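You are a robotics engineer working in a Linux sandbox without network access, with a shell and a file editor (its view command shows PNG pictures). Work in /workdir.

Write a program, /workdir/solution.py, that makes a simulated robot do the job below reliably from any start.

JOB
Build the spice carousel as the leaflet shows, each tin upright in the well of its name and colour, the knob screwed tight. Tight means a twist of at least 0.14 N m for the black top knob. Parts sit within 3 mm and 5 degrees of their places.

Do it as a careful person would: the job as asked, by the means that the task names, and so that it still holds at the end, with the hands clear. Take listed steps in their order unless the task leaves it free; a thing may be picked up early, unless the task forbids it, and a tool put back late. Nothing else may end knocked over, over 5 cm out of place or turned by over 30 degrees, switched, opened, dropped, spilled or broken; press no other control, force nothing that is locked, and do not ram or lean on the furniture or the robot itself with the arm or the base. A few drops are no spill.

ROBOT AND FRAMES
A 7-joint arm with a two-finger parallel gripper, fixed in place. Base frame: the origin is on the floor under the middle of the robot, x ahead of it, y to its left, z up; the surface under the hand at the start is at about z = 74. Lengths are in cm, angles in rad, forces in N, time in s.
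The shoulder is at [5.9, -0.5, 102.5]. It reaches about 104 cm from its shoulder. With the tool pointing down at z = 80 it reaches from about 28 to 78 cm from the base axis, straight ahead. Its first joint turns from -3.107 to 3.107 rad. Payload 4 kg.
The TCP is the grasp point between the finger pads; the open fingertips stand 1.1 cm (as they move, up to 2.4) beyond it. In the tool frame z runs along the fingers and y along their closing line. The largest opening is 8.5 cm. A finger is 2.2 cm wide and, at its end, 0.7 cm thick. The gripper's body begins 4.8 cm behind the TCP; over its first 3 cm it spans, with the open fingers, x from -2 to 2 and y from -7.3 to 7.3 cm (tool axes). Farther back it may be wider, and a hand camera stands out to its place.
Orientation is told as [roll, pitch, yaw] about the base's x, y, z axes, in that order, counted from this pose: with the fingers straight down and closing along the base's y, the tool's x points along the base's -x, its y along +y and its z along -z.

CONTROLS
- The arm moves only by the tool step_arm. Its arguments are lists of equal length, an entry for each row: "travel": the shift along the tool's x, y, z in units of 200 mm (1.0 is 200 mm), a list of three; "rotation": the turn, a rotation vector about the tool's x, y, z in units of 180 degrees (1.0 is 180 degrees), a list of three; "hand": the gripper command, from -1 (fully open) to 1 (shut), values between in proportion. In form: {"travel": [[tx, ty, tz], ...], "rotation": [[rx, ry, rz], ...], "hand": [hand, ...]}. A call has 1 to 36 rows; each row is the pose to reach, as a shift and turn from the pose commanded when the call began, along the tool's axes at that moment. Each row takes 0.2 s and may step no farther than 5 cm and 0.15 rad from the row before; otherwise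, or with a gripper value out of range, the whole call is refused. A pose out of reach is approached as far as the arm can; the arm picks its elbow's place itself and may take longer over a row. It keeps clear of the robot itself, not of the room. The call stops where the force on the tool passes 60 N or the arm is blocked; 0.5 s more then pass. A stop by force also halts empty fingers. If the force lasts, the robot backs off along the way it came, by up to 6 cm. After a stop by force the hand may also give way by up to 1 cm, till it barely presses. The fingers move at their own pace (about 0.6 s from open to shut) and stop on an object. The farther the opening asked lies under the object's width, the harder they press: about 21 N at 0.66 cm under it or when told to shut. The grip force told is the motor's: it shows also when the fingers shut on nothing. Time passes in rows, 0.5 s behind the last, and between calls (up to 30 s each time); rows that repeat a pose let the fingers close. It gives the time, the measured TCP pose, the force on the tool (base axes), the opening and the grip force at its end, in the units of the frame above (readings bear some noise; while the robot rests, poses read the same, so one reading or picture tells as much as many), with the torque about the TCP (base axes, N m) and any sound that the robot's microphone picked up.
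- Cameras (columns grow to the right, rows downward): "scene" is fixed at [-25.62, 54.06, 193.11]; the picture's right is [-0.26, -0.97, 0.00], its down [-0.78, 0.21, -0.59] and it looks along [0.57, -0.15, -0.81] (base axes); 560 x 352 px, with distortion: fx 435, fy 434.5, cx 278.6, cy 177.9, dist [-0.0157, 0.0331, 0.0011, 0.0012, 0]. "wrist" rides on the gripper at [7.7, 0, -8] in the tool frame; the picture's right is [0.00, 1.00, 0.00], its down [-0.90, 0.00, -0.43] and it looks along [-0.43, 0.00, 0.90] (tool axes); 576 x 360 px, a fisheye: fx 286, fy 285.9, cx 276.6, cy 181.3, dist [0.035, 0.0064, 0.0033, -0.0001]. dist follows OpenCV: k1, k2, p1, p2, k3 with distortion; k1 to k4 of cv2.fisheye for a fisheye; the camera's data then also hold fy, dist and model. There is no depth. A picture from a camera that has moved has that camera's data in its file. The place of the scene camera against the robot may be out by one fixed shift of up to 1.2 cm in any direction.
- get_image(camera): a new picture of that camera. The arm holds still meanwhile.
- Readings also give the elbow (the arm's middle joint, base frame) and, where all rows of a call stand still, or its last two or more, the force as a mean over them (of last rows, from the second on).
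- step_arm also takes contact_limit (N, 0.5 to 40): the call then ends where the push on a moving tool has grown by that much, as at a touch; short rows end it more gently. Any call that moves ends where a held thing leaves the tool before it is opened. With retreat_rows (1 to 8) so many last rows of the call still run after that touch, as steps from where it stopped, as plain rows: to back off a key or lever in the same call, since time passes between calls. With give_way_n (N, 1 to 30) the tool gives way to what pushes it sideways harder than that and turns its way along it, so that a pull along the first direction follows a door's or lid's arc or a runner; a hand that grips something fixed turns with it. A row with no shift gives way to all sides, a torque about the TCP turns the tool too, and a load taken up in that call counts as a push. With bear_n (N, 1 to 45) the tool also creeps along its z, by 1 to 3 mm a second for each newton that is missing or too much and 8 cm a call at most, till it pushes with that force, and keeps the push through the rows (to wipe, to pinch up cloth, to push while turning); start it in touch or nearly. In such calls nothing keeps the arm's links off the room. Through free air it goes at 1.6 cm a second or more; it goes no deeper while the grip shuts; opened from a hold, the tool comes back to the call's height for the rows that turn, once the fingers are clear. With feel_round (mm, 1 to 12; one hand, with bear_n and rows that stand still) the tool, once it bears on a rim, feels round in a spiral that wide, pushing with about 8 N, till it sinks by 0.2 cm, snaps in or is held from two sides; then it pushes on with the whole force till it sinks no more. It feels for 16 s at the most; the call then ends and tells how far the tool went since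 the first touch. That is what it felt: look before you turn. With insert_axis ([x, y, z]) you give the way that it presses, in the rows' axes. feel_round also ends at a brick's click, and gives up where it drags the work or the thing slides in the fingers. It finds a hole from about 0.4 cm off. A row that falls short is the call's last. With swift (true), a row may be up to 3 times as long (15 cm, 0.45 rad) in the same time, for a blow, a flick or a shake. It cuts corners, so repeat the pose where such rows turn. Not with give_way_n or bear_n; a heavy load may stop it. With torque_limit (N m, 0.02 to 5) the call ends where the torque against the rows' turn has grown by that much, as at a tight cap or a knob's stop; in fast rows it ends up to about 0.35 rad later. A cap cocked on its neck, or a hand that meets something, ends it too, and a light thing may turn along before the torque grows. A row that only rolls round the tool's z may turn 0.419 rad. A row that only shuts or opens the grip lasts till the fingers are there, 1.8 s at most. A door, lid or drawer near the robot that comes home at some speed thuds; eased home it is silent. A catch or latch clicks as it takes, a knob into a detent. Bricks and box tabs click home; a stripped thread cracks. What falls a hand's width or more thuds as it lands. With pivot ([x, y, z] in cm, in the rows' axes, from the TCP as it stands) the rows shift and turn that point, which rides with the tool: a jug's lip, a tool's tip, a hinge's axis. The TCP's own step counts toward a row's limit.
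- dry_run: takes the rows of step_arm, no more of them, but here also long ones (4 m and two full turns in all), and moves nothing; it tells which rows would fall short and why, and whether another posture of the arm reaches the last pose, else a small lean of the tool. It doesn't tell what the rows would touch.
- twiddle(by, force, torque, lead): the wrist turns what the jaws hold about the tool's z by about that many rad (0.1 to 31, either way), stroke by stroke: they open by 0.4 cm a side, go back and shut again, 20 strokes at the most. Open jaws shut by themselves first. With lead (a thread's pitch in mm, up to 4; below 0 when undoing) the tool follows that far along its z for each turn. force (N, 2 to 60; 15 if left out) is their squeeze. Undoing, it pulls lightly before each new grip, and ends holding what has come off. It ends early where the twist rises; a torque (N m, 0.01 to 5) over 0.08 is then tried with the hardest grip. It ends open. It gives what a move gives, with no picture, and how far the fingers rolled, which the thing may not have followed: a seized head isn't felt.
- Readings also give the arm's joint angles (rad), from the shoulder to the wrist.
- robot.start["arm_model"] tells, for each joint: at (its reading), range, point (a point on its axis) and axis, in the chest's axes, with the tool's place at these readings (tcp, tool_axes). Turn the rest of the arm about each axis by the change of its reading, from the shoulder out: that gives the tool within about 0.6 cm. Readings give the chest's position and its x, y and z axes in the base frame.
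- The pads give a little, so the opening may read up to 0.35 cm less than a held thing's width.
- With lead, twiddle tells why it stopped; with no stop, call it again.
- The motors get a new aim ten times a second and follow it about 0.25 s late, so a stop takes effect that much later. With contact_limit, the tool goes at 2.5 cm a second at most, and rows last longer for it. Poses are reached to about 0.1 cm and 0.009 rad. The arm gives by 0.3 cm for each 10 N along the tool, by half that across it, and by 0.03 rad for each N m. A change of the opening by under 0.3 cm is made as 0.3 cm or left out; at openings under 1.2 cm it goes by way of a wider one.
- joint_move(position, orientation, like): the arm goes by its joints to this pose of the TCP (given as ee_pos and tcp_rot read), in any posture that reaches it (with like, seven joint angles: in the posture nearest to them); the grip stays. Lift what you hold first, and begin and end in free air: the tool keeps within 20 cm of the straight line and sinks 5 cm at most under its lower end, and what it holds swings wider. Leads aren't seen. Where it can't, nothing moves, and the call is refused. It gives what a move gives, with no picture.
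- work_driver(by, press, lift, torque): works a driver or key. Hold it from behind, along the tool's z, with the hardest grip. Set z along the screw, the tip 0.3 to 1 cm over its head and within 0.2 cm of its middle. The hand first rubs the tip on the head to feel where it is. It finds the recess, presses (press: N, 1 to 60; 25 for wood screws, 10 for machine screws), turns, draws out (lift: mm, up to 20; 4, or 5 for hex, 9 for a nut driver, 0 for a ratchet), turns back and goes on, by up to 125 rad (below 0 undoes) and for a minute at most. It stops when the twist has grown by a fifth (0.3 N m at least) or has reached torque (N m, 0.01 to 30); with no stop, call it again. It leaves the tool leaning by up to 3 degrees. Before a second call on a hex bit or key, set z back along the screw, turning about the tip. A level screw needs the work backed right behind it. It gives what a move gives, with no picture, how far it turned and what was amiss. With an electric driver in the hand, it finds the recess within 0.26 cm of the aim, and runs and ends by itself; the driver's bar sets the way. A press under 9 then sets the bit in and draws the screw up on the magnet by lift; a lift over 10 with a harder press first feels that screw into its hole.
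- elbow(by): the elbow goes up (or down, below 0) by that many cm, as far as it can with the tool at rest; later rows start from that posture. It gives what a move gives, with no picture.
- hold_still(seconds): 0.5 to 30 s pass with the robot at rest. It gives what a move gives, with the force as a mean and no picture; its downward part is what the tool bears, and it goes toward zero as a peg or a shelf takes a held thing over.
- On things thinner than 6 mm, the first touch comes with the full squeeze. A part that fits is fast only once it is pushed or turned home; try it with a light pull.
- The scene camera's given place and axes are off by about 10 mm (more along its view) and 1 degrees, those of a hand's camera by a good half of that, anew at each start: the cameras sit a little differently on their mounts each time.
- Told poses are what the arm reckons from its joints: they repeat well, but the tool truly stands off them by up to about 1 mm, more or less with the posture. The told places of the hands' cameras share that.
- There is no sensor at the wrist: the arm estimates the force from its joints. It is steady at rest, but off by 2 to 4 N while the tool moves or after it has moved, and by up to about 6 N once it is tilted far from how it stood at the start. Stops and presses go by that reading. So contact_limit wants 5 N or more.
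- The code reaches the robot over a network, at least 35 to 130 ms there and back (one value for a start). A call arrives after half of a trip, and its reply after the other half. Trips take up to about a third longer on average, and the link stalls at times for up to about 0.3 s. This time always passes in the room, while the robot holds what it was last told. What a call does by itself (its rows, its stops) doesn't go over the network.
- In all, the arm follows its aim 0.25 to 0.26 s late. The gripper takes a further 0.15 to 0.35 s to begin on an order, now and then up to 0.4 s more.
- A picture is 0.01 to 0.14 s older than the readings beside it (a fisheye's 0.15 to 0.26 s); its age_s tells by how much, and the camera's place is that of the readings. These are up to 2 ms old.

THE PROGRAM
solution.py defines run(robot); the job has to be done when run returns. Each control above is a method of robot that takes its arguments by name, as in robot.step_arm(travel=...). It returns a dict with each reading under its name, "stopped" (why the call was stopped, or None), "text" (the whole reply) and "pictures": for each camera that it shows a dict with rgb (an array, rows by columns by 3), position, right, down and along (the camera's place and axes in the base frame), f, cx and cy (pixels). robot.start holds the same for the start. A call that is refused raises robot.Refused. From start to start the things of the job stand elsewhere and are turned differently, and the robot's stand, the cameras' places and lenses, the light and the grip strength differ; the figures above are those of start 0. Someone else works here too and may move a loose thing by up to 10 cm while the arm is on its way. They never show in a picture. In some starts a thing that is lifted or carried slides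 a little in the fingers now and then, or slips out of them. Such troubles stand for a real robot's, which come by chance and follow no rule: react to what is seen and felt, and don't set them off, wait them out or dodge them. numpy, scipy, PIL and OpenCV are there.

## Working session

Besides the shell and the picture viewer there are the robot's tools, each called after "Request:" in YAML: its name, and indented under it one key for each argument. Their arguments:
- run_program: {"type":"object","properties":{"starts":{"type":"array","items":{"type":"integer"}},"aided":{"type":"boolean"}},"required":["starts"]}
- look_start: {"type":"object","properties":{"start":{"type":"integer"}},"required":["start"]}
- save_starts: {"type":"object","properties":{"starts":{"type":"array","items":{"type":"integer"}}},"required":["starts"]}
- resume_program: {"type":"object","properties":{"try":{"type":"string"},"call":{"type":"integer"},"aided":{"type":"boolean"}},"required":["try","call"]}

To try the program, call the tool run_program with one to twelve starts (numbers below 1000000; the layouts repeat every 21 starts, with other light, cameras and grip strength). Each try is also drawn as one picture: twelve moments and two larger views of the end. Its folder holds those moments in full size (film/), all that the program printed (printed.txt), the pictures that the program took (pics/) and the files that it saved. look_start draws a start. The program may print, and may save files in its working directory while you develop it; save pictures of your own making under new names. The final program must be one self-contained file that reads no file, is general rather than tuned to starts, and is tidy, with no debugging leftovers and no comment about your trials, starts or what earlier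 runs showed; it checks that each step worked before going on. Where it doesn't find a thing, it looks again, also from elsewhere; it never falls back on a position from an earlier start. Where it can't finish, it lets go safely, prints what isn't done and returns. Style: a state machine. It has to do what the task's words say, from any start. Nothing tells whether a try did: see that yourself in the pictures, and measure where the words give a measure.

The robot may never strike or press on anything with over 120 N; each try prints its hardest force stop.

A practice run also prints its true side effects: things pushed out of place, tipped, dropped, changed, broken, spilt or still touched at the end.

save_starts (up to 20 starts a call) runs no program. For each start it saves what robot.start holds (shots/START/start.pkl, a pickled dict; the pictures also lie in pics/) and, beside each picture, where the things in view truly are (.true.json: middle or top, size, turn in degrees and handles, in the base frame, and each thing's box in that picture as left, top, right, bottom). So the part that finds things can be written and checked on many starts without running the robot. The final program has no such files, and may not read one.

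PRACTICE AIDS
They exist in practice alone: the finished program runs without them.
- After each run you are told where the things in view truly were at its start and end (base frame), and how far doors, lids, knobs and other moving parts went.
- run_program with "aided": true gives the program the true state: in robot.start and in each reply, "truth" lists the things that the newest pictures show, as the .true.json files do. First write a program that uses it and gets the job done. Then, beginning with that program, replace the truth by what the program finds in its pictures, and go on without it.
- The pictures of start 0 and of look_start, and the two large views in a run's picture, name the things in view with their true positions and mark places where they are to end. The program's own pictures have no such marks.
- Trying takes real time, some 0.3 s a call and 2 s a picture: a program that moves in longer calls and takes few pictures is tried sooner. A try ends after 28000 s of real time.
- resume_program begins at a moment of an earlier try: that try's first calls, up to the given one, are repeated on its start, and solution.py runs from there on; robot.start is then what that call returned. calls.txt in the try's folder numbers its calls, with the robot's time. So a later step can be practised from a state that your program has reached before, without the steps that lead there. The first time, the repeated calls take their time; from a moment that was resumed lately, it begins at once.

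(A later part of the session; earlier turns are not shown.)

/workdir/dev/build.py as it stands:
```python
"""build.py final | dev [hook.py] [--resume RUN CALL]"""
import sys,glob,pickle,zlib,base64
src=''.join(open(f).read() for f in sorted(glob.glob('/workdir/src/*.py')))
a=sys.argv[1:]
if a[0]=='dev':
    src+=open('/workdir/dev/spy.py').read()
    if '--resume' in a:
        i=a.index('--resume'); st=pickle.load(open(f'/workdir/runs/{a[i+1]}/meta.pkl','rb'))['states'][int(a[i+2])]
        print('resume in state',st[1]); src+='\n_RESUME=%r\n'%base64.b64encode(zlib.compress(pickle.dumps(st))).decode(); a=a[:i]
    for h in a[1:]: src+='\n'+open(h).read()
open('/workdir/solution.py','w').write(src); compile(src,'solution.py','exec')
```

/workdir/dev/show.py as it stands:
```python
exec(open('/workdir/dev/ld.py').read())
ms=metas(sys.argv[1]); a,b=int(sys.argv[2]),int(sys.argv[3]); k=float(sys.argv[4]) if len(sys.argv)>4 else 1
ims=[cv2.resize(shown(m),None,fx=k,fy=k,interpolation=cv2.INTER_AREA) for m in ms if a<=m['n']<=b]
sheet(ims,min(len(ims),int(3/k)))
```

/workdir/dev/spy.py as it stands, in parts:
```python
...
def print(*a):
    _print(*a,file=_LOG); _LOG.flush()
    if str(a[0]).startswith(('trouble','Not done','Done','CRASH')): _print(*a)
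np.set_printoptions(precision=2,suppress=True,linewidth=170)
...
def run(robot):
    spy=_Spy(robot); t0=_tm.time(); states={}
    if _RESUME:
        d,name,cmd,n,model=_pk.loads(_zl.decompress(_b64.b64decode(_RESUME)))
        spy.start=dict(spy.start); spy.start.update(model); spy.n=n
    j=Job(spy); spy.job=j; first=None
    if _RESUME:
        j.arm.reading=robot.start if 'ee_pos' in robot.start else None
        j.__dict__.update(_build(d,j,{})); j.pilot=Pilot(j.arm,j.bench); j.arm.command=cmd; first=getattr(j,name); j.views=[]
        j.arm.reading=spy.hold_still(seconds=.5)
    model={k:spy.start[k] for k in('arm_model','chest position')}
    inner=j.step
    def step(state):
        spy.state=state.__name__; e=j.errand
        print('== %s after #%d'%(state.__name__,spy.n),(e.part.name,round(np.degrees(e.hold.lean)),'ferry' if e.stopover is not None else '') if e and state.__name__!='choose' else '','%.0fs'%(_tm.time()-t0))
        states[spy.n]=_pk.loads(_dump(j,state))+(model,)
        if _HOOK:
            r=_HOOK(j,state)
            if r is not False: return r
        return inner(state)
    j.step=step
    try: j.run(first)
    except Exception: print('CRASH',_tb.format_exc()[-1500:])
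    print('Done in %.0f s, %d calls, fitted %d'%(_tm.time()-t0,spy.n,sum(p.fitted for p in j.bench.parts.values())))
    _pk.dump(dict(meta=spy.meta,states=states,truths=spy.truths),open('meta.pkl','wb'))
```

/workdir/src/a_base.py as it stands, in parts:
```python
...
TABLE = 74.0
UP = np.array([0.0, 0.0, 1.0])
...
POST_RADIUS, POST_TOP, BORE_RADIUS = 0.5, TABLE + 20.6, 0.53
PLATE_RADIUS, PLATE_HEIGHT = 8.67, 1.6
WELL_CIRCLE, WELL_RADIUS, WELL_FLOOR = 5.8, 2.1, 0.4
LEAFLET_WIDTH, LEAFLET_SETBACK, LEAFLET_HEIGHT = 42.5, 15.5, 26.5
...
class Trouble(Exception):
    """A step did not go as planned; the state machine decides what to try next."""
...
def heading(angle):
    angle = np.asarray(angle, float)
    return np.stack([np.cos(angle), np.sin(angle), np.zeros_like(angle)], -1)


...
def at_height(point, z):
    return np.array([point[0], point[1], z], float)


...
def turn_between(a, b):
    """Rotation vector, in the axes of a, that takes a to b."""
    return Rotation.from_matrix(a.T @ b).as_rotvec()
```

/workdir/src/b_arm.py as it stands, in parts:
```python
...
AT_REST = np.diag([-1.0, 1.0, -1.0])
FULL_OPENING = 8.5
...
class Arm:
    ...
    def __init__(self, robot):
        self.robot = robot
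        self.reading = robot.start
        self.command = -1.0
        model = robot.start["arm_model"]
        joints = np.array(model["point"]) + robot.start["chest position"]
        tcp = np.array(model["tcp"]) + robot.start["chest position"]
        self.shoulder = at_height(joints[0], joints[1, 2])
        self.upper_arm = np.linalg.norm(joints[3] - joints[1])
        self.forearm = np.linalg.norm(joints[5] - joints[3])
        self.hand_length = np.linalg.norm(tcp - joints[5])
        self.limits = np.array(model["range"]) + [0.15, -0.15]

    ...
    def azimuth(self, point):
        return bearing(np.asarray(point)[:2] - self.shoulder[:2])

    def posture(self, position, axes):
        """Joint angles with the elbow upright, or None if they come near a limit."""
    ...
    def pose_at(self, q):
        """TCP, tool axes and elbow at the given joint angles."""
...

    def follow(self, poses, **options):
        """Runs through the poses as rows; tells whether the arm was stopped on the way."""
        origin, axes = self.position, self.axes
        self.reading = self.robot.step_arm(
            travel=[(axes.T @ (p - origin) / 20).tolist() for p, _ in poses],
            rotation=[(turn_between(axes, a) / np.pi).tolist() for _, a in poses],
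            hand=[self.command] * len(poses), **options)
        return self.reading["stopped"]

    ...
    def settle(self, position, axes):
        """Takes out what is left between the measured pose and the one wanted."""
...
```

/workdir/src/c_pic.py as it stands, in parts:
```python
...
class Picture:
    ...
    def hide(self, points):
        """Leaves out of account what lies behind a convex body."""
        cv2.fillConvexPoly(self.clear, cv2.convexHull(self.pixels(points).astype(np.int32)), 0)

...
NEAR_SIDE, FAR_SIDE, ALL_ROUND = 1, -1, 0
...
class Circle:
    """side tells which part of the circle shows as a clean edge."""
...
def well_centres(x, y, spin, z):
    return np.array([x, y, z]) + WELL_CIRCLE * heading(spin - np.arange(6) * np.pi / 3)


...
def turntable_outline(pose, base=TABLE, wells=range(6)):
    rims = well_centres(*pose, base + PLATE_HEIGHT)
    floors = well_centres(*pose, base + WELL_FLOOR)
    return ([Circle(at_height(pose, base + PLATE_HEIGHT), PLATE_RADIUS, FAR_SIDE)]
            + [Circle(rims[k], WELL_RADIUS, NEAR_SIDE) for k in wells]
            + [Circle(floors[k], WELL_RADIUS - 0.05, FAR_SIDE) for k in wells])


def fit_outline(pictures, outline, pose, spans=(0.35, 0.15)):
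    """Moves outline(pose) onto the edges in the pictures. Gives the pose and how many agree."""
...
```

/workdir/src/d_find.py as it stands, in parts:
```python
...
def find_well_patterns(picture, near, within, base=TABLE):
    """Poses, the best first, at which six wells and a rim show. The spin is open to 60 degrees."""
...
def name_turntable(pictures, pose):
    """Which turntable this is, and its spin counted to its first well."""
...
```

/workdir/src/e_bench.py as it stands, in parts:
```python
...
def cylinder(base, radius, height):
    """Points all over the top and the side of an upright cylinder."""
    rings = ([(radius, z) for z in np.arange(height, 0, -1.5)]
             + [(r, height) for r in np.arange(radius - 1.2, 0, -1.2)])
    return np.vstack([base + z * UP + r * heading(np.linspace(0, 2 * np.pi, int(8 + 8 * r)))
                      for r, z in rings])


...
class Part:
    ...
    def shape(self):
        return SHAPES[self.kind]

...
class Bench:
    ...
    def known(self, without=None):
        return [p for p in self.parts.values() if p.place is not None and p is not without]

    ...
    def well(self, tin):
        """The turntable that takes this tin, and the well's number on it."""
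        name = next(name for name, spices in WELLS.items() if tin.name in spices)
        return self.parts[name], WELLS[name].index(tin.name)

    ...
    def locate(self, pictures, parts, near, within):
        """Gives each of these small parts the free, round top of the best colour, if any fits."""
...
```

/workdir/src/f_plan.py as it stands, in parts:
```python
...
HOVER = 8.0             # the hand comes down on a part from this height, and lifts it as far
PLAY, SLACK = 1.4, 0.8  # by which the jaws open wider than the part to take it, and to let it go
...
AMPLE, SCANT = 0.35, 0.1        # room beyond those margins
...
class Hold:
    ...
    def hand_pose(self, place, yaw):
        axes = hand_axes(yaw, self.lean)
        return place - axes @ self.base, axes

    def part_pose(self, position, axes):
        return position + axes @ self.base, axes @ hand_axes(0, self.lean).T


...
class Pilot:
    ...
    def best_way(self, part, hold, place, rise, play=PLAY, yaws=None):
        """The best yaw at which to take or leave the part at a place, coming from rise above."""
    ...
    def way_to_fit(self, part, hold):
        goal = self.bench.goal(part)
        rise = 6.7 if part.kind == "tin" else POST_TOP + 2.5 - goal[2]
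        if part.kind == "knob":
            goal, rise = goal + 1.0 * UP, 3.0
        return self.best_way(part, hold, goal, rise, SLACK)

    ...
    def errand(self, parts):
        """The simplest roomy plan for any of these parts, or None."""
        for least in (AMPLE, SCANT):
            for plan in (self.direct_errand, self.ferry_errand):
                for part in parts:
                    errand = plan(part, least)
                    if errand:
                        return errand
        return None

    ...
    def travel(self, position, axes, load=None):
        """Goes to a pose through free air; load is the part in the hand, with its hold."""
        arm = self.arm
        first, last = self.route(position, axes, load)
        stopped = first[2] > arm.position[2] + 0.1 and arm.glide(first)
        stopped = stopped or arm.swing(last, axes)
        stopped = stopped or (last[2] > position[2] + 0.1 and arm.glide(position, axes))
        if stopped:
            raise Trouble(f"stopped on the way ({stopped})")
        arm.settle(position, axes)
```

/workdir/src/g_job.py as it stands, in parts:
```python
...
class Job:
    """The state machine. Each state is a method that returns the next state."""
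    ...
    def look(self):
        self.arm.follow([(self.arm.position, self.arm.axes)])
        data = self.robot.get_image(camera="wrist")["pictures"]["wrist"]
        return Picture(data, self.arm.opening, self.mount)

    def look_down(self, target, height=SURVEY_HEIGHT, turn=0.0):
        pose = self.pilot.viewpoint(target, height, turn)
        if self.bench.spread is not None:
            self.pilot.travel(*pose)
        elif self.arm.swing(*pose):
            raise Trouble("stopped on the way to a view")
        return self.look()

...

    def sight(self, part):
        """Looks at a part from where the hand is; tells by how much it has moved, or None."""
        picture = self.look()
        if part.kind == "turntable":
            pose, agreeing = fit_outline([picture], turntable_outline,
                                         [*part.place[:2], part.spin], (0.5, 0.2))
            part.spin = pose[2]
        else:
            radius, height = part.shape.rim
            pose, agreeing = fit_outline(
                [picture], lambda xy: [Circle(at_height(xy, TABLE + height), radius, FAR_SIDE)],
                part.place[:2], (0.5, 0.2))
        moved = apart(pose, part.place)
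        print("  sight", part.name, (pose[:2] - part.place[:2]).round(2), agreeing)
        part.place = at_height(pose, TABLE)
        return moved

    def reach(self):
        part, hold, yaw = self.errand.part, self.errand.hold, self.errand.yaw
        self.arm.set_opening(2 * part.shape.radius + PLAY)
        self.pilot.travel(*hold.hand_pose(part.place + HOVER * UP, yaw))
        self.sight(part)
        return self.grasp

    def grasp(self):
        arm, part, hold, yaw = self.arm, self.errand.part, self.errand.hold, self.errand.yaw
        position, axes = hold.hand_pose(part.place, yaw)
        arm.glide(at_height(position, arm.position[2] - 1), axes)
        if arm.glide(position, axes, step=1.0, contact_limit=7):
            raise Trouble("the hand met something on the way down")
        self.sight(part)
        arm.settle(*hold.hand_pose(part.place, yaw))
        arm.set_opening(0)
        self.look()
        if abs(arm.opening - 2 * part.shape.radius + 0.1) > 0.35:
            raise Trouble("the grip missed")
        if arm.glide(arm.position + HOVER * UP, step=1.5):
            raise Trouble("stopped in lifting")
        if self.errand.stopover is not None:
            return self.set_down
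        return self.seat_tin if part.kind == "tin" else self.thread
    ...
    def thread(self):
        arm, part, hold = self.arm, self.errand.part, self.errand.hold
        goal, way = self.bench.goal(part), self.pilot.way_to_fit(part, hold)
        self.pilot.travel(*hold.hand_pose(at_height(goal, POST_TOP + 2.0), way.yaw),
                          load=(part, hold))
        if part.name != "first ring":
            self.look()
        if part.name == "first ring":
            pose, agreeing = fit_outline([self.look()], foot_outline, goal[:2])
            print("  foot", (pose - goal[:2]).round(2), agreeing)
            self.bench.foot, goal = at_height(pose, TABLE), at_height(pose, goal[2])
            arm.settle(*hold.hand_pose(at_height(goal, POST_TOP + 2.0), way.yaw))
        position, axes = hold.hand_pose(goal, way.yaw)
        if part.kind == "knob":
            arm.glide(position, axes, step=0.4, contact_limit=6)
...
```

```bash
cd /workdir && python3 - <<'E'
import re
p='src/a_base.py'; s=open(p).read()
s=s.replace("WELL_CIRCLE, WELL_RADIUS, WELL_FLOOR = 5.8, 2.1, 0.4","WELL_CIRCLE, WELL_RADIUS, WELL_FLOOR = 5.8, 2.1, 0.55")
open(p,'w').write(s)
p='src/b_arm.py'; s=open(p).read()
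s=s.replace("""        self.reading = robot.start
        self.command = -1.0
""","""        self.command = -1.0
        self.note(robot.start)
""")
a=s.index("    def follow(self, poses"); 
s=s[:a]+'''    def note(self, reading, aim=None):
        """Takes in a reply and tells why it stopped. Rows count from the pose last commanded."""
        self.reading = reading
        reached = (aim and np.linalg.norm(aim[0] - self.position) < 0.16
                   and np.linalg.norm(turn_between(aim[1], self.axes)) < 0.013)
        self.aim = aim if reached else (self.position, self.axes)
        return reading["stopped"]

    def follow(self, poses, **options):
        """Runs through the poses as rows; tells whether the arm was stopped on the way."""
        origin, axes = self.aim
        return self.note(self.robot.step_arm(
            travel=[(axes.T @ (p - origin) / 20).tolist() for p, _ in poses],
            rotation=[(turn_between(axes, a) / np.pi).tolist() for _, a in poses],
            hand=[self.command] * len(poses), **options), poses[-1])

    def glide(self, position, axes=None, step=3.0, **options):
        """A straight move; tells whether the arm was stopped on the way."""
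        origin, start = self.aim
        turn = np.zeros(3) if axes is None else turn_between(start, axes)
        rows = max(np.linalg.norm(position - origin) / step, np.linalg.norm(turn) / 0.12, 1)
        rows = min(int(np.ceil(rows)), 35)
        shares = list(np.arange(1, rows + 1) / rows) + [1.0]
        return self.follow([(origin + (position - origin) * share,
                             start @ Rotation.from_rotvec(turn * share).as_matrix())
                            for share in shares], **options)

    def rise(self, height, step=1.5, **options):
        return self.glide(self.aim[0] + height * UP, step=step, **options)

    def swing(self, position, axes, end=None):
        """A move by the joints, in halves where it is refused; tells whether it was stopped."""
        angles = Rotation.from_matrix(axes @ AT_REST.T).as_euler("xyz")
        end = self.posture(position, axes) if end is None else end
        try:
            return self.note(self.robot.joint_move(
                position=position.tolist(), orientation=angles.tolist(), like=end.tolist()),
                (position, axes))
        except self.robot.Refused:
            if np.abs(end - self.joints).max() < 0.5:
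                return self.glide(position, axes)
            middle = (self.joints + end) / 2
            return self.swing(*self.pose_at(middle)[:2], middle) or self.swing(position, axes, end)

    def set_opening(self, opening):
        self.command = float(np.clip(1 - 2 * opening / FULL_OPENING, -1, 1))
        self.follow([self.aim] * 2)

    def feel_for_hole(self):
        """Bears down lightly and feels round until what the hand holds sinks in."""
        self.follow([self.aim] * 3, bear_n=10, feel_round=4, insert_axis=(-self.axes[2]).tolist())

'''
open(p,'w').write(s)
p='src/f_plan.py'; s=open(p).read()
s=s.replace("        arm.settle(position, axes)\n","")
s=s.replace("""        for least in (AMPLE, SCANT):
            for plan in (self.direct_errand, self.ferry_errand):
                for part in parts:
                    errand = plan(part, least)
""","""        for part in parts:
            for least in (AMPLE, SCANT):
                for plan in (self.direct_errand, self.ferry_errand):
                    errand = plan(part, least)
""")
open(p,'w').write(s)

p='src/g_job.py'; s=open(p).read()
s=s.replace("self.arm.follow([(self.arm.position, self.arm.axes)])","self.arm.follow([self.arm.aim])")
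a=s.index("    def sight(self, part)")
s=s[:a]+'''    def sight(self, part):
        """Corrects a part's place by a look from where the hand is."""
        picture = self.look()
        if part.kind == "turntable":
            pose, agreeing = fit_outline([picture], turntable_outline,
                                         [*part.place[:2], part.spin], (0.5, 0.2))
        else:
            radius, height = part.shape.rim
            pose, agreeing = fit_outline(
                [picture], lambda xy: [Circle(at_height(xy, TABLE + height), radius, FAR_SIDE)],
                part.place[:2], (0.5, 0.2))
        print("  sight", part.name, (pose[:2] - part.place[:2]).round(2), agreeing)
        if agreeing < (45 if part.kind == "turntable" else 9):
            raise Trouble(f"the {part.name} is not where it was")
        part.place = at_height(pose, TABLE)
        if part.kind == "turntable":
            part.spin = pose[2]

    def search(self):
        bench, part = self.bench, self.errand.part
        near = part.place
        self.arm.rise(HOVER)
        pictures = [self.look_down(near + 7 * heading(self.arm.azimuth(near) + turn), 32)
                    for turn in (1.0, -1.0, np.pi)]
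        if part.kind == "turntable":
            pose = find_well_patterns(pictures[-1], near, 14)[0][0]
            pose, _ = fit_outline(pictures, turntable_outline, pose)
            part.place, part.spin = at_height(pose, TABLE), name_turntable(pictures, pose)[1]
        else:
            bench.locate(pictures, [part], near, 14)
        print("  search", part.name, part.place)
        return self.choose if part.place is not None else None

    def reach(self):
        part, hold, yaw = self.errand.part, self.errand.hold, self.errand.yaw
        self.arm.set_opening(2 * part.shape.radius + PLAY)
        self.pilot.travel(*hold.hand_pose(part.place + HOVER * UP, yaw))
        self.sight(part)
        return self.grasp

    def grasp(self):
        arm, part, hold, yaw = self.arm, self.errand.part, self.errand.hold, self.errand.yaw
        arm.glide(*hold.hand_pose(part.place + (6.5 - part.shape.tips) * UP, yaw), step=1.5)
        self.sight(part)
        position, axes = hold.hand_pose(part.place, yaw)
        arm.glide(at_height(position, arm.aim[0][2]), axes)
        if arm.glide(position, axes, step=1.0, contact_limit=7):
            raise Trouble("the hand met something on the way down")
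        self.sight(part)
        arm.set_opening(0)
        self.look()
        if abs(arm.opening - 2 * part.shape.radius + 0.1) > 0.35:
            raise Trouble("the grip missed")
        if arm.rise(HOVER):
            raise Trouble("stopped in lifting")
        self.look()
        if self.errand.stopover is not None:
            return self.set_down
        return self.seat_tin if part.kind == "tin" else self.thread

    def let_go(self, rise):
        self.arm.set_opening(2 * self.errand.part.shape.radius + SLACK)
        self.arm.rise(rise)

    def set_down(self):
        arm, part, hold, place = self.arm, self.errand.part, self.errand.hold, self.errand.stopover
        way = self.pilot.best_way(part, hold, place, HOVER)
        self.pilot.travel(*hold.hand_pose(place + HOVER * UP, way.yaw), load=(part, hold))
        self.look()
        arm.glide(*hold.hand_pose(place - 0.15 * UP, way.yaw), step=1.0, contact_limit=6)
        part.place, part.spin = place, part.spin + way.yaw - self.errand.yaw
        self.let_go(HOVER)
        return self.choose

    def thread(self):
        arm, part, hold = self.arm, self.errand.part, self.errand.hold
        goal, way = self.bench.goal(part), self.pilot.way_to_fit(part, hold)
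        self.pilot.travel(*hold.hand_pose(at_height(goal, POST_TOP + 2.0) - 5 * heading(way.yaw), way.yaw),
                          load=(part, hold))
        self.look()
        arm.glide(*hold.hand_pose(at_height(goal, POST_TOP + 1.5), way.yaw))
        self.look()
        position, axes = hold.hand_pose(goal, way.yaw)
        if part.kind == "knob":
            arm.glide(position, axes, step=0.4, contact_limit=6)
            self.look()
            for _ in range(3):
                arm.note(self.robot.twiddle(by=25, force=20, torque=0.2, lead=1.25))
                self.look()
                print(arm.reading["text"][:1200])
                if arm.reading["stopped"]:
                    break
            arm.rise(5)
            part.place, part.fitted = goal, True
            self.look()
            return self.choose
        if arm.glide(*hold.hand_pose(at_height(goal, POST_TOP - 1.6), way.yaw), step=0.3,
                     contact_limit=6):
            self.look()
            arm.feel_for_hole()
            print("  felt", (arm.position - position).round(2))
            position = at_height(arm.position, position[2])
            self.look()
        arm.glide(position - 0.2 * UP, axes, step=0.6, contact_limit=12)
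        print("  seated", part.name, (arm.position - position).round(2))
        self.look()
        if arm.position[2] > position[2] + 0.5:
            return None
        self.let_go(max(POST_TOP + 2 - goal[2], 4))
        part.place, part.spin, part.fitted = goal, part.spin + way.yaw - self.errand.yaw, True
        self.look()
        return self.choose

    def seat_tin(self):
        arm, part, hold = self.arm, self.errand.part, self.errand.hold
        goal, way = self.bench.goal(part), self.pilot.way_to_fit(part, hold)
        table, number = self.bench.well(part)
        self.pilot.travel(*hold.hand_pose(goal + 6.7 * UP, way.yaw), load=(part, hold))
        picture = self.look()
        if arm.opening < 3:
            return None
        base, axes = hold.part_pose(arm.position, arm.axes)
        picture.hide(cylinder(base, 2.1, 5.6))
        for other in self.bench.known(part):
            if other.fitted and other.kind == "tin" and other.place[2] > table.place[2]:
                picture.hide(cylinder(other.place, 2.2, 5.6))
        pose, agreeing = fit_outline(
            [picture], lambda pose: turntable_outline(pose, table.place[2]),
            [*table.place[:2], table.spin], (0.4, 0.15))
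        print("  wells", (pose - [*table.place[:2], table.spin]).round(3), agreeing)
        table.spin = pose[2]
        goal = well_centres(*pose, goal[2])[number]
        position, axes = hold.hand_pose(goal, way.yaw)
        arm.glide(position + 6.0 * UP, axes)
        arm.glide(position - 0.2 * UP, axes, step=0.4, contact_limit=6)
        print("  seated", part.name, (arm.position - position).round(2))
        if arm.position[2] > position[2] + 0.5:
            self.look()
            arm.feel_for_hole()
            print("  felt", part.name, (arm.position - position).round(2))
        self.let_go(6.7)
        part.place, part.fitted = goal, True
        self.look()
        return self.choose

    def run(self, state=None):
        state = state or self.find_foot
        troubles = 0
        while state:
            try:
                state = self.step(state)
            except Trouble as trouble:
                print("trouble:", trouble)
                troubles += 1
                state = self.search if troubles < 5 and state in (self.reach, self.grasp) else None

    def step(self, state):
        return state()


def run(robot):
    Job(robot).run()
'''
open(p,'w').write(s)
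p='dev/spy.py'; s=open(p).read()
s=s.replace("        j.arm.reading=robot.start if 'ee_pos' in robot.start else None\n","")
s=s.replace("j.arm.reading=spy.hold_still(seconds=.5)","j.arm.note(spy.hold_still(seconds=.5))")
s=s.replace("if str(a[0]).startswith(('trouble','Not done','Done','CRASH'))","if str(a[0]).startswith(('Not done','Done','CRASH'))")
open(p,'w').write(s)
E
python3 dev/build.py dev
```

```text
(no output)
```

Request:
run_program:
  starts: [0,3]
  aided: true

```text
start 0: the program ran to its end; ended at 168 s after 93 calls; force stops 0; side effects: spice tray0 is still touched; picture: runs/014_start0/film.png
truly, at the start (base frame, cm): carousel foot middle [58.1, 34.0, 84.3], turned 145.0 degrees; chilli tin middle [96.8, 19.7, 76.7], turned -91.0 degrees; turmeric tin middle [33.6, 25.5, 76.7], turned 142.0 degrees; fennel tin middle [69.6, -5.5, 76.7], turned -53.0 degrees; nutmeg tin middle [25.6, 40.6, 76.7], turned 128.0 degrees; mace tin middle [15.8, 43.3, 76.7], turned -147.0 degrees; caraway tin middle [51.6, 15.0, 76.7], turned 19.0 degrees; pale wooden turntable middle [45.2, 53.6, 75.8], turned -47.0 degrees; white bearing ring middle [30.3, 58.0, 74.5], turned 40.0 degrees; sumac tin middle [17.9, 56.0, 76.7], turned -131.0 degrees; ginger tin middle [94.4, 1.1, 76.7], turned 32.0 degrees; cardamom tin middle [23.6, 50.9, 76.7], turned -140.0 degrees; garlic tin middle [87.7, 14.1, 76.7], turned -67.0 degrees; nigella tin middle [62.4, -0.4, 76.7], turned -138.0 degrees; mustard tin middle [33.2, 66.9, 76.7], turned 21.0 degrees; dark wooden turntable middle [72.9, 20.9, 75.8], turned -44.0 degrees
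truly, at the end (base frame, cm): carousel foot middle [58.1, 34.0, 84.3], turned 145.0 degrees; chilli tin middle [96.8, 19.7, 76.7], turned -91.0 degrees; turmeric tin middle [33.6, 25.5, 76.7], turned 142.0 degrees; nutmeg tin middle [25.6, 40.6, 76.7], turned 128.0 degrees; mace tin middle [15.8, 43.3, 76.7], turned -147.0 degrees; pale wooden turntable middle [45.2, 53.6, 83.8], turned -47.0 degrees; white bearing ring middle [30.3, 58.0, 74.5], turned 40.0 degrees; sumac tin middle [17.9, 56.0, 76.7], turned -131.0 degrees; ginger tin middle [94.4, 1.1, 76.7], turned 32.0 degrees; cardamom tin middle [23.6, 50.9, 76.7], turned -140.0 degrees; garlic tin middle [87.7, 14.1, 76.7], turned -67.0 degrees; mustard tin middle [33.2, 66.9, 76.7], turned 21.0 degrees; dark wooden turntable middle [72.9, 20.9, 75.8], turned -44.0 degrees; white bearing ring middle [58.1, 33.9, 77.0], turned -56.0 degrees; long steel spacer middle [32.8, 41.8, 76.9], turned -47.0 degrees; brass collar middle [42.0, 31.0, 75.0], turned -90.0 degrees
CRASH Traceback (most recent call last):
  File "solution.py", line 1270, in run
    try: j.run(first)
         ~~~~~^^^^^^^
  File "solution.py", line 1184, in run
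    state = self.step(state)
  File "solution.py", line 1268, in step
    return inner(state)
  File "solution.py", line 1191, in step
    return state()
  File "solution.py", line 1111, in thread
    self.pilot.travel(*hold.hand_pose(at_height(goal, POST_TOP + 2.0) - 5 * heading(way.yaw), way.yaw),
    ~~~~~~~~~~~~~~~~~^^^^^^^^^^^^^^^^^^^^^^^^^^^^^^^^^^^^^^^^^^^^^^^^^^^^^^^^^^^^^^^^^^^^^^^^^^^^^^^^^^
                      load=(part, hold))
                      ^^^^^^^^^^^^^^^^^^
  File "solution.py", line 937, in travel
    first, last = self.route(position, axes, load)
                  ~~~~~~~~~~^^^^^^^^^^^^^^^^^^^^^^
  File "solution.py", line 930, in route
    if all(self.clear_leg(*leg, points, load) for leg in legs):
       ~~~^^^^^^^^^^^^^^^^^^^^^^^^^^^^^^^^^^^^^^^^^^^^^^^^^^^^
  File "solution.py", line 930, in <genexpr>
    if all(self.clear_leg(*leg, points, load) for leg in legs):
           ~~~~~~~~~~~~~~^^^^^^^^^^^^^^^^^^^^
  File "solution.py", line 899, in clear_leg
    length = np.linalg.norm(end[0] - start[0]) + 10 * np.abs(q1 - q0).max()
                                                             ~~~^~~~
TypeError: unsupported operand type(s) for -: 'NoneType' and 'float'

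Done in 250 s, 92 calls, fitted 1

start 3: the program ran to its end; ended at 112 s after 60 calls; force stops 0; side effects: spice bearing1 is still touched; picture: runs/014_start3/film.png
truly, at the start (base frame, cm): carousel foot middle [43.3, 19.8, 84.3], turned -40.0 degrees; chilli tin middle [70.8, -14.9, 76.7], turned 134.0 degrees; turmeric tin middle [5.0, 53.5, 76.7], turned -123.0 degrees; fennel tin middle [67.4, -9.2, 76.7], turned -180.0 degrees; nutmeg tin middle [17.1, 39.0, 76.7], turned -145.0 degrees; mace tin middle [21.6, 57.3, 76.7], turned -118.0 degrees; caraway tin middle [55.8, 7.5, 76.7], turned -32.0 degrees; pale wooden turntable middle [35.6, 44.9, 75.8], turned -43.0 degrees; white bearing ring middle [45.3, 60.0, 74.5], turned 113.0 degrees; sumac tin middle [16.1, 30.4, 76.7], turned -38.0 degrees; ginger tin middle [57.3, -0.3, 76.7], turned -129.0 degrees; cardamom tin middle [31.3, 31.0, 76.7], turned 38.0 degrees; garlic tin middle [82.4, 11.2, 76.7], turned -65.0 degrees; nigella tin middle [54.7, -9.7, 76.7], turned -35.0 degrees; mustard tin middle [15.8, 50.0, 76.7], turned -15.0 degrees; dark wooden turntable middle [67.7, 17.2, 75.8], turned -45.0 degrees
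truly, at the end (base frame, cm): carousel foot middle [43.3, 19.8, 84.3], turned -40.0 degrees; chilli tin middle [70.8, -14.9, 76.7], turned 134.0 degrees; turmeric tin middle [5.0, 53.5, 76.7], turned -123.0 degrees; fennel tin middle [67.4, -9.2, 76.7], turned -180.0 degrees; nutmeg tin middle [17.1, 39.0, 76.7], turned -145.0 degrees; mace tin middle [21.6, 57.3, 76.7], turned -118.0 degrees; caraway tin middle [55.8, 7.5, 76.7], turned -32.0 degrees; pale wooden turntable middle [35.6, 44.9, 75.8], turned -43.0 degrees; sumac tin middle [16.1, 30.4, 76.7], turned -38.0 degrees; ginger tin middle [57.3, -0.3, 76.7], turned -129.0 degrees; cardamom tin middle [31.3, 31.0, 76.7], turned 38.0 degrees; garlic tin middle [82.4, 11.2, 76.7], turned -65.0 degrees; nigella tin middle [54.7, -9.7, 76.7], turned -35.0 degrees; mustard tin middle [15.8, 50.0, 76.7], turned -15.0 degrees; dark wooden turntable middle [67.7, 17.2, 75.8], turned -45.0 degrees; white bearing ring middle [83.1, -1.5, 82.5], turned 67.0 degrees
Done in 166 s, 60 calls, fitted 0
```

```bash
cd /workdir; tail -n +22 runs/014_start3/log.txt | cut -c1-240; echo; tail -n +22 runs/014_start0/log.txt | cut -c1-240 | head -70
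```

```text
   #28 picture
   #29 joint_move  t60 [ 32.64   9.4  105.06] F [ 1.3 -0.6 -0.4] gap 8.53 
   #31 picture
   #32 joint_move  t64 [ 18.35  25.83 105.14] F [2.3 0.2 1. ] gap 8.53 
   #34 picture
   #35 joint_move  t67 [  4.58  37.16 103.94] F [ 2.3 -0.2  0.2] gap 8.53 
   #37 picture
   #38 joint_move  t70 [ 22.08  53.69 103.86] F [ 0.3  1.7 -0.2] gap 8.53 
   #40 picture
   #41 joint_move  t73 [ 31.27  34.37 103.86] F [0.2 2.  0.1] gap 8.53 
   #43 picture
missing []
== choose after #43  119s
== reach after #43 ('first ring', 55, '') 119s
   #45 joint_move  t98 [82.24 -1.63 84.35] F [-2.8 -1.6 -1.1] gap 5.4 
   #47 picture
  sight first ring [0.09 0.14] 39
== grasp after #47 ('first ring', 55, '') 144s
   #50 picture
  sight first ring [0.01 0.02] 40
   #52 step_arm {'contact_limit': 7} t106 [82.34 -1.5  76.39] F [-2.1 -1.8 -0.2] gap 5.4 
   #54 picture
  sight first ring [-0.06 -0.08] 26
   #57 picture
   #60 picture
== thread after #60 ('first ring', 55, '') 166s
trouble: no free path
Done in 166 s, 60 calls, fitted 0

   #28 picture
   #29 joint_move  t59 [ 29.38  32.66 103.9 ] F [ 0.7  0.6 -0.4] gap 8.53 
   #31 picture
   #32 joint_move  t63 [ 17.18  49.04 103.87] F [ 0.4  0.8 -0.4] gap 8.53 
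   #34 picture
   #35 joint_move  t68 [ 34.34  66.74 103.8 ] F [-0.3  1.9  0.2] gap 8.53 
   #37 picture
   #38 joint_move  t71 [ 44.99  48.11 103.89] F [-0.1  1.7 -0.2] gap 8.53 
   #40 picture
missing []
== choose after #40  117s
== reach after #40 ('first ring', 55, '') 117s
   #42 joint_move  t101 [47.67 23.78 84.37] F [ 0.4 -1.3  2.6] gap 5.4 
   #44 picture
  sight first ring [-0.21 -0.03] 29
== grasp after #44 ('first ring', 55, '') 145s
   #47 picture
  sight first ring [0.   0.01] 29
   #49 step_arm {'contact_limit': 7} t108 [47.48 23.72 76.36] F [ 0.3 -1.8  3. ] gap 5.4 
   #51 picture
  sight first ring [ 0. -0.] 31
   #54 picture
   #57 picture
== thread after #57 ('first ring', 55, '') 166s
   #58 REFUSED joint_move it found no way there; nothing moved
   #59 joint_move  t121 [40.49 28.27 81.93] F [-0.2  0.7  0.5] gap 4.0 
   #60 joint_move  t127 [53.4  30.77 98.97] F [-0.6  0.4 -0.3] gap 4.0 
   #62 picture
   #65 picture
   #66 step_arm {'contact_limit': 6} t133 [57.52 33.48 95.31] F [0.7 1.2 0.7] gap 4.0 
   #67 step_arm {'contact_limit': 12} t140 [57.54 33.49 78.96] F [-1.4  1.3  5.6] gap 4.0 
  seated first ring [-0.02  0.05  0.09]
   #69 picture
   #73 picture
== choose after #73  219s
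== reach after #73 ('pale', 50, '') 219s
   #76 joint_move  t153 [ 44.61  52.68 116.2 ] F [ 1.8  1.5 -0.4] gap 3.88 
   #79 picture
  sight pale [0.08 0.09] 89
== grasp after #79 ('pale', 50, '') 229s
   #82 picture
  sight pale [-0.08  0.06] 98
   #84 step_arm {'contact_limit': 7} t162 [44.59 52.83 78.24] F [ 0.   2.2 -0.8] gap 3.88 
   #86 picture
  sight pale [-0.02 -0.  ] 98
   #89 picture
   #92 picture
== thread after #92 ('pale', 50, '') 250s
CRASH Traceback (most recent call last):
  File "solution.py", line 1270, in run
    try: j.run(first)
         ~~~~~^^^^^^^
  File "solution.py", line 1184, in run
    state = self.step(state)
  File "solution.py", line 1268, in step
    return inner(state)
  File "solution.py", line 1191, in step
    return state()
  File "solution.py", line 1111, in thread
    self.pilot.travel(*hold.hand_pose(at_height(goal, POST_TOP + 2.0) - 5 * heading(way.yaw), way.yaw),
    ~~~~~~~~~~~~~~~~~^^^^^^^^^^^^^^^^^^^^^^^^^^^^^^^^^^^^^^^^^^^^^^^^^^^^^^^^^^^^^^^^^^^^^^^^^^^^^^^^^^
                      load=(part, hold))
                      ^^^^^^^^^^^^^^^^^^
  File "solution.py", line 937, in travel
    first, last = self.route(position, axes, load)
                  ~~~~~~~~~~^^^^^^^^^^^^^^^^^^^^^^
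  File "solution.py", line 930, in route
    if all(self.clear_leg(*leg, points, load) for leg in legs):
       ~~~^^^^^^^^^^^^^^^^^^^^^^^^^^^^^^^^^^^^^^^^^^^^^^^^^^^^
  File "solution.py", line 930, in <genexpr>
```

```bash
cd /workdir && python3 dev/show.py 014_start0 54 73
```

```text
(no output)
```

View /workdir/v/a.png

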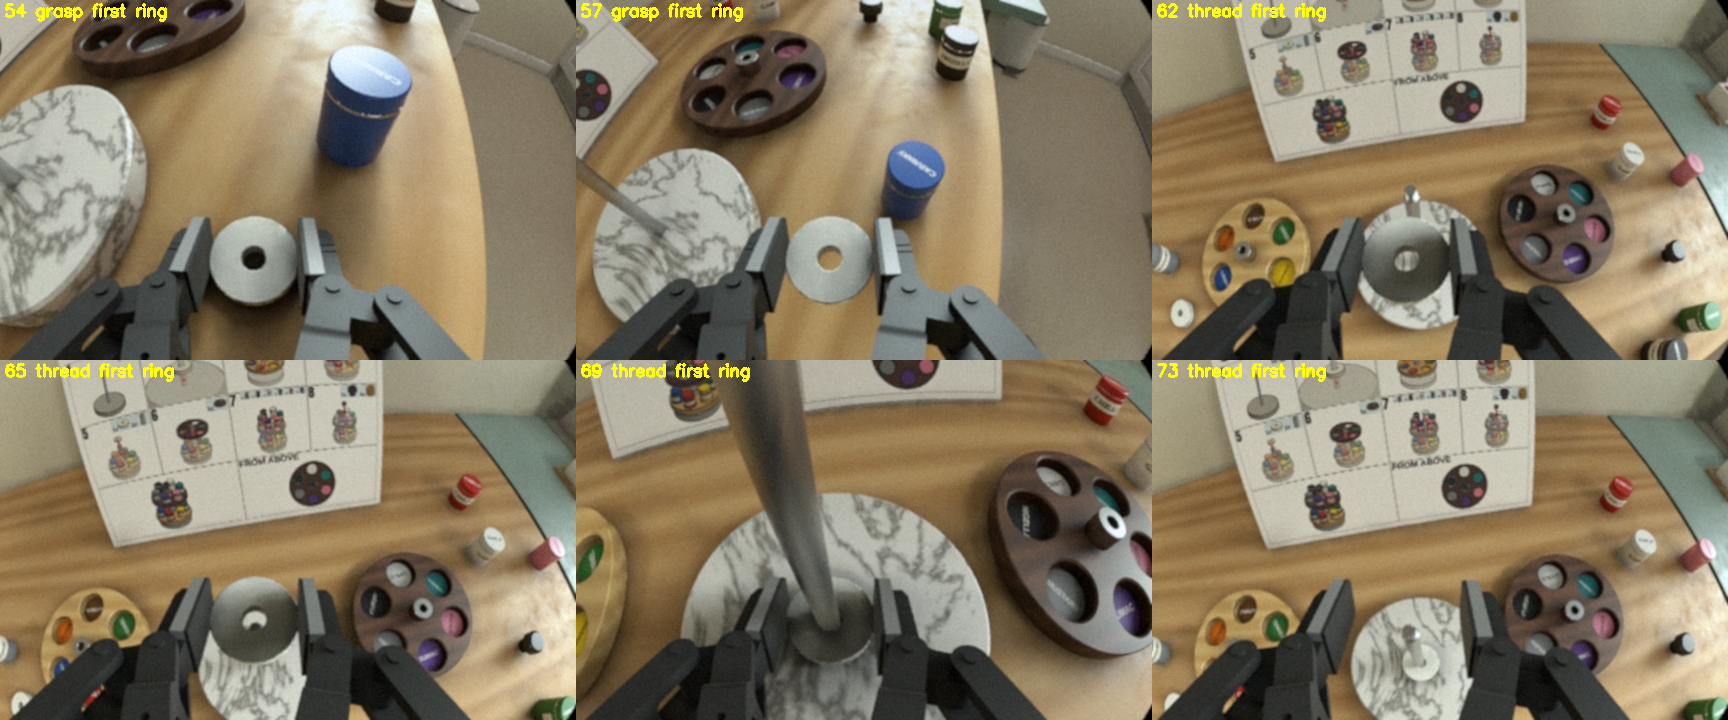

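```bash
cd /workdir && python3 - <<'E'
p='src/g_job.py'; s=open(p).read()
s=s.replace("""        self.pilot.travel(*hold.hand_pose(at_height(goal, POST_TOP + 2.0) - 5 * heading(way.yaw), way.yaw),
                          load=(part, hold))
        self.look()
        arm.glide(*hold.hand_pose(at_height(goal, POST_TOP + 1.5), way.yaw))
        self.look()
""","""        self.pilot.travel(*hold.hand_pose(at_height(goal, POST_TOP + 2.0), way.yaw),
                          load=(part, hold))
        self.look()
""")
open(p,'w').write(s)
E
python3 dev/build.py dev
```

```text
(no output)
```

Request:
run_program:
  starts: [0,3]
  aided: true

```text
start 0: the program ran to its end; ended at 166 s after 92 calls; force stops 0; side effects: none; picture: runs/015_start0/film.png
truly, at the start (base frame, cm): carousel foot middle [58.1, 34.0, 84.3], turned 145.0 degrees; chilli tin middle [96.8, 19.7, 76.7], turned -91.0 degrees; turmeric tin middle [33.6, 25.5, 76.7], turned 142.0 degrees; fennel tin middle [69.6, -5.5, 76.7], turned -53.0 degrees; nutmeg tin middle [25.6, 40.6, 76.7], turned 128.0 degrees; mace tin middle [15.8, 43.3, 76.7], turned -147.0 degrees; caraway tin middle [51.6, 15.0, 76.7], turned 19.0 degrees; pale wooden turntable middle [45.2, 53.6, 75.8], turned -47.0 degrees; white bearing ring middle [30.3, 58.0, 74.5], turned 40.0 degrees; sumac tin middle [17.9, 56.0, 76.7], turned -131.0 degrees; ginger tin middle [94.4, 1.1, 76.7], turned 32.0 degrees; cardamom tin middle [23.6, 50.9, 76.7], turned -140.0 degrees; garlic tin middle [87.7, 14.1, 76.7], turned -67.0 degrees; nigella tin middle [62.4, -0.4, 76.7], turned -138.0 degrees; mustard tin middle [33.2, 66.9, 76.7], turned 21.0 degrees; dark wooden turntable middle [72.9, 20.9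, 75.8], turned -44.0 degrees
truly, at the end (base frame, cm): carousel foot middle [58.1, 33.9, 84.3], turned 145.0 degrees; chilli tin middle [96.8, 19.7, 76.7], turned -91.0 degrees; turmeric tin middle [33.6, 25.5, 76.7], turned 142.0 degrees; nutmeg tin middle [25.6, 40.6, 76.7], turned 128.0 degrees; mace tin middle [15.8, 43.3, 76.7], turned -147.0 degrees; caraway tin middle [51.6, 15.0, 76.7], turned 19.0 degrees; pale wooden turntable middle [45.7, 54.5, 75.8], turned -48.0 degrees; white bearing ring middle [30.3, 58.0, 74.5], turned 40.0 degrees; sumac tin middle [17.9, 56.0, 76.7], turned -131.0 degrees; ginger tin middle [94.4, 1.1, 76.7], turned 32.0 degrees; cardamom tin middle [23.6, 50.9, 76.7], turned -140.0 degrees; garlic tin middle [87.7, 14.1, 76.7], turned -67.0 degrees; nigella tin middle [62.4, -0.4, 76.7], turned -138.0 degrees; mustard tin middle [33.2, 66.9, 76.7], turned 21.0 degrees; dark wooden turntable middle [72.9, 20.9, 75.8], turned -44.0 degrees; white bearing ring middle [58.1, 33.9, 77.0], turned -50.0 degrees
Done in 115 s, 91 calls, fitted 1

start 3: the program ran to its end; ended at 170 s after 92 calls; force stops 0; side effects: spice tray0 is still touched; picture: runs/015_start3/film.png
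truly, at the start (base frame, cm): carousel foot middle [43.3, 19.8, 84.3], turned -40.0 degrees; chilli tin middle [70.8, -14.9, 76.7], turned 134.0 degrees; turmeric tin middle [5.0, 53.5, 76.7], turned -123.0 degrees; fennel tin middle [67.4, -9.2, 76.7], turned -180.0 degrees; nutmeg tin middle [17.1, 39.0, 76.7], turned -145.0 degrees; mace tin middle [21.6, 57.3, 76.7], turned -118.0 degrees; caraway tin middle [55.8, 7.5, 76.7], turned -32.0 degrees; pale wooden turntable middle [35.6, 44.9, 75.8], turned -43.0 degrees; white bearing ring middle [45.3, 60.0, 74.5], turned 113.0 degrees; sumac tin middle [16.1, 30.4, 76.7], turned -38.0 degrees; ginger tin middle [57.3, -0.3, 76.7], turned -129.0 degrees; cardamom tin middle [31.3, 31.0, 76.7], turned 38.0 degrees; garlic tin middle [82.4, 11.2, 76.7], turned -65.0 degrees; nigella tin middle [54.7, -9.7, 76.7], turned -35.0 degrees; mustard tin middle [15.8, 50.0, 76.7], turned -15.0 degrees; dark wooden turntable middle [67.7, 17.2, 75.8], turned -45.0 degrees
truly, at the end (base frame, cm): carousel foot middle [43.3, 19.8, 84.3], turned -40.0 degrees; chilli tin middle [70.8, -14.9, 76.7], turned 134.0 degrees; turmeric tin middle [5.0, 53.5, 76.7], turned -123.0 degrees; fennel tin middle [67.4, -9.2, 76.7], turned -180.0 degrees; nutmeg tin middle [17.1, 39.0, 76.7], turned -145.0 degrees; mace tin middle [21.6, 57.3, 76.7], turned -118.0 degrees; caraway tin middle [55.8, 7.5, 76.7], turned -32.0 degrees; pale wooden turntable middle [35.7, 44.9, 83.7], turned -43.0 degrees; white bearing ring middle [45.3, 60.0, 74.5], turned 113.0 degrees; sumac tin middle [16.1, 30.4, 76.7], turned -38.0 degrees; ginger tin middle [57.3, -0.3, 76.7], turned -129.0 degrees; cardamom tin middle [31.3, 31.0, 76.7], turned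 38.0 degrees; garlic tin middle [82.4, 11.2, 76.7], turned -65.0 degrees; nigella tin middle [54.7, -9.7, 76.7], turned -35.0 degrees; mustard tin middle [15.8, 50.0, 76.7], turned -15.0 degrees; dark wooden turntable middle [67.7, 17.2, 75.8], turned -45.0 degrees
Done in 121 s, 92 calls, fitted 1
```

```bash
cd /workdir; tail -n 22 runs/015_start3/log.txt | cut -c1-240; echo; tail -n 22 runs/015_start0/log.txt | cut -c1-240; python3 dev/show.py 015_start0 74 95
```

```text
   #65 picture
   #66 step_arm {'contact_limit': 6} t129 [43.12 20.54 95.37] F [ 1.  -0.1 -1.5] gap 3.92 
   #67 step_arm {'contact_limit': 12} t136 [43.13 20.48 78.92] F [-0.7  0.4  4.2] gap 3.92 
  seated first ring [ 0.03 -0.02  0.05]
   #69 picture
   #73 picture
== choose after #73  105s
== reach after #73 ('pale', 50, '') 105s
   #76 joint_move  t152 [ 28.95  34.82 106.28] F [-0.6 -0.4  0.6] gap 3.92 
   #79 picture
  sight pale [-0.07  0.1 ] 120
== grasp after #79 ('pale', 50, '') 111s
   #82 picture
  sight pale [0.01 0.02] 111
   #84 step_arm {'contact_limit': 7} t163 [34.92 44.14 78.24] F [-2.2 -0.5  1.3] gap 3.92 
   #86 picture
  sight pale [-0.01 -0.02] 134
   #89 picture
   #92 picture
== thread after #92 ('pale', 50, '') 120s
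trouble: no free path
Done in 121 s, 92 calls, fitted 1

   #64 step_arm {'contact_limit': 6} t128 [57.6  33.52 95.36] F [1.4 3.7 2.3] gap 3.96 
   #65 step_arm {'contact_limit': 12} t136 [57.58 33.5  78.98] F [-0.4  3.8  6.2] gap 3.96 
  seated first ring [0.02 0.06 0.11]
   #67 picture
   #71 picture
== choose after #71  101s
== reach after #71 ('pale', 50, '') 101s
   #74 joint_move  t149 [ 44.64  52.73 116.26] F [ 1.5  0.2 -0.4] gap 3.96 
   #77 picture
  sight pale [0.04 0.07] 96
== grasp after #77 ('pale', 50, '') 105s
   #80 picture
  sight pale [-0.08  0.01] 94
   #82 step_arm {'contact_limit': 7} t158 [44.59 52.8  78.23] F [0.3 1.9 0.2] gap 3.96 
   #84 picture
  sight pale [-0.02  0.02] 96
   #87 picture
   #90 picture
== thread after #90 ('pale', 50, '') 114s
   #91 step_arm  t166 [ 45.47  54.   103.17] F [-0.9  1.1  0.1] gap 0.0 heard: thud | stopped in row 7: the held thing left the tool; the commanded pose is now the measured one
trouble: stopped on the way (stopped in row 7: the held thing left the tool; the commanded pose is now the measured one)
Done in 115 s, 91 calls, fitted 1
```

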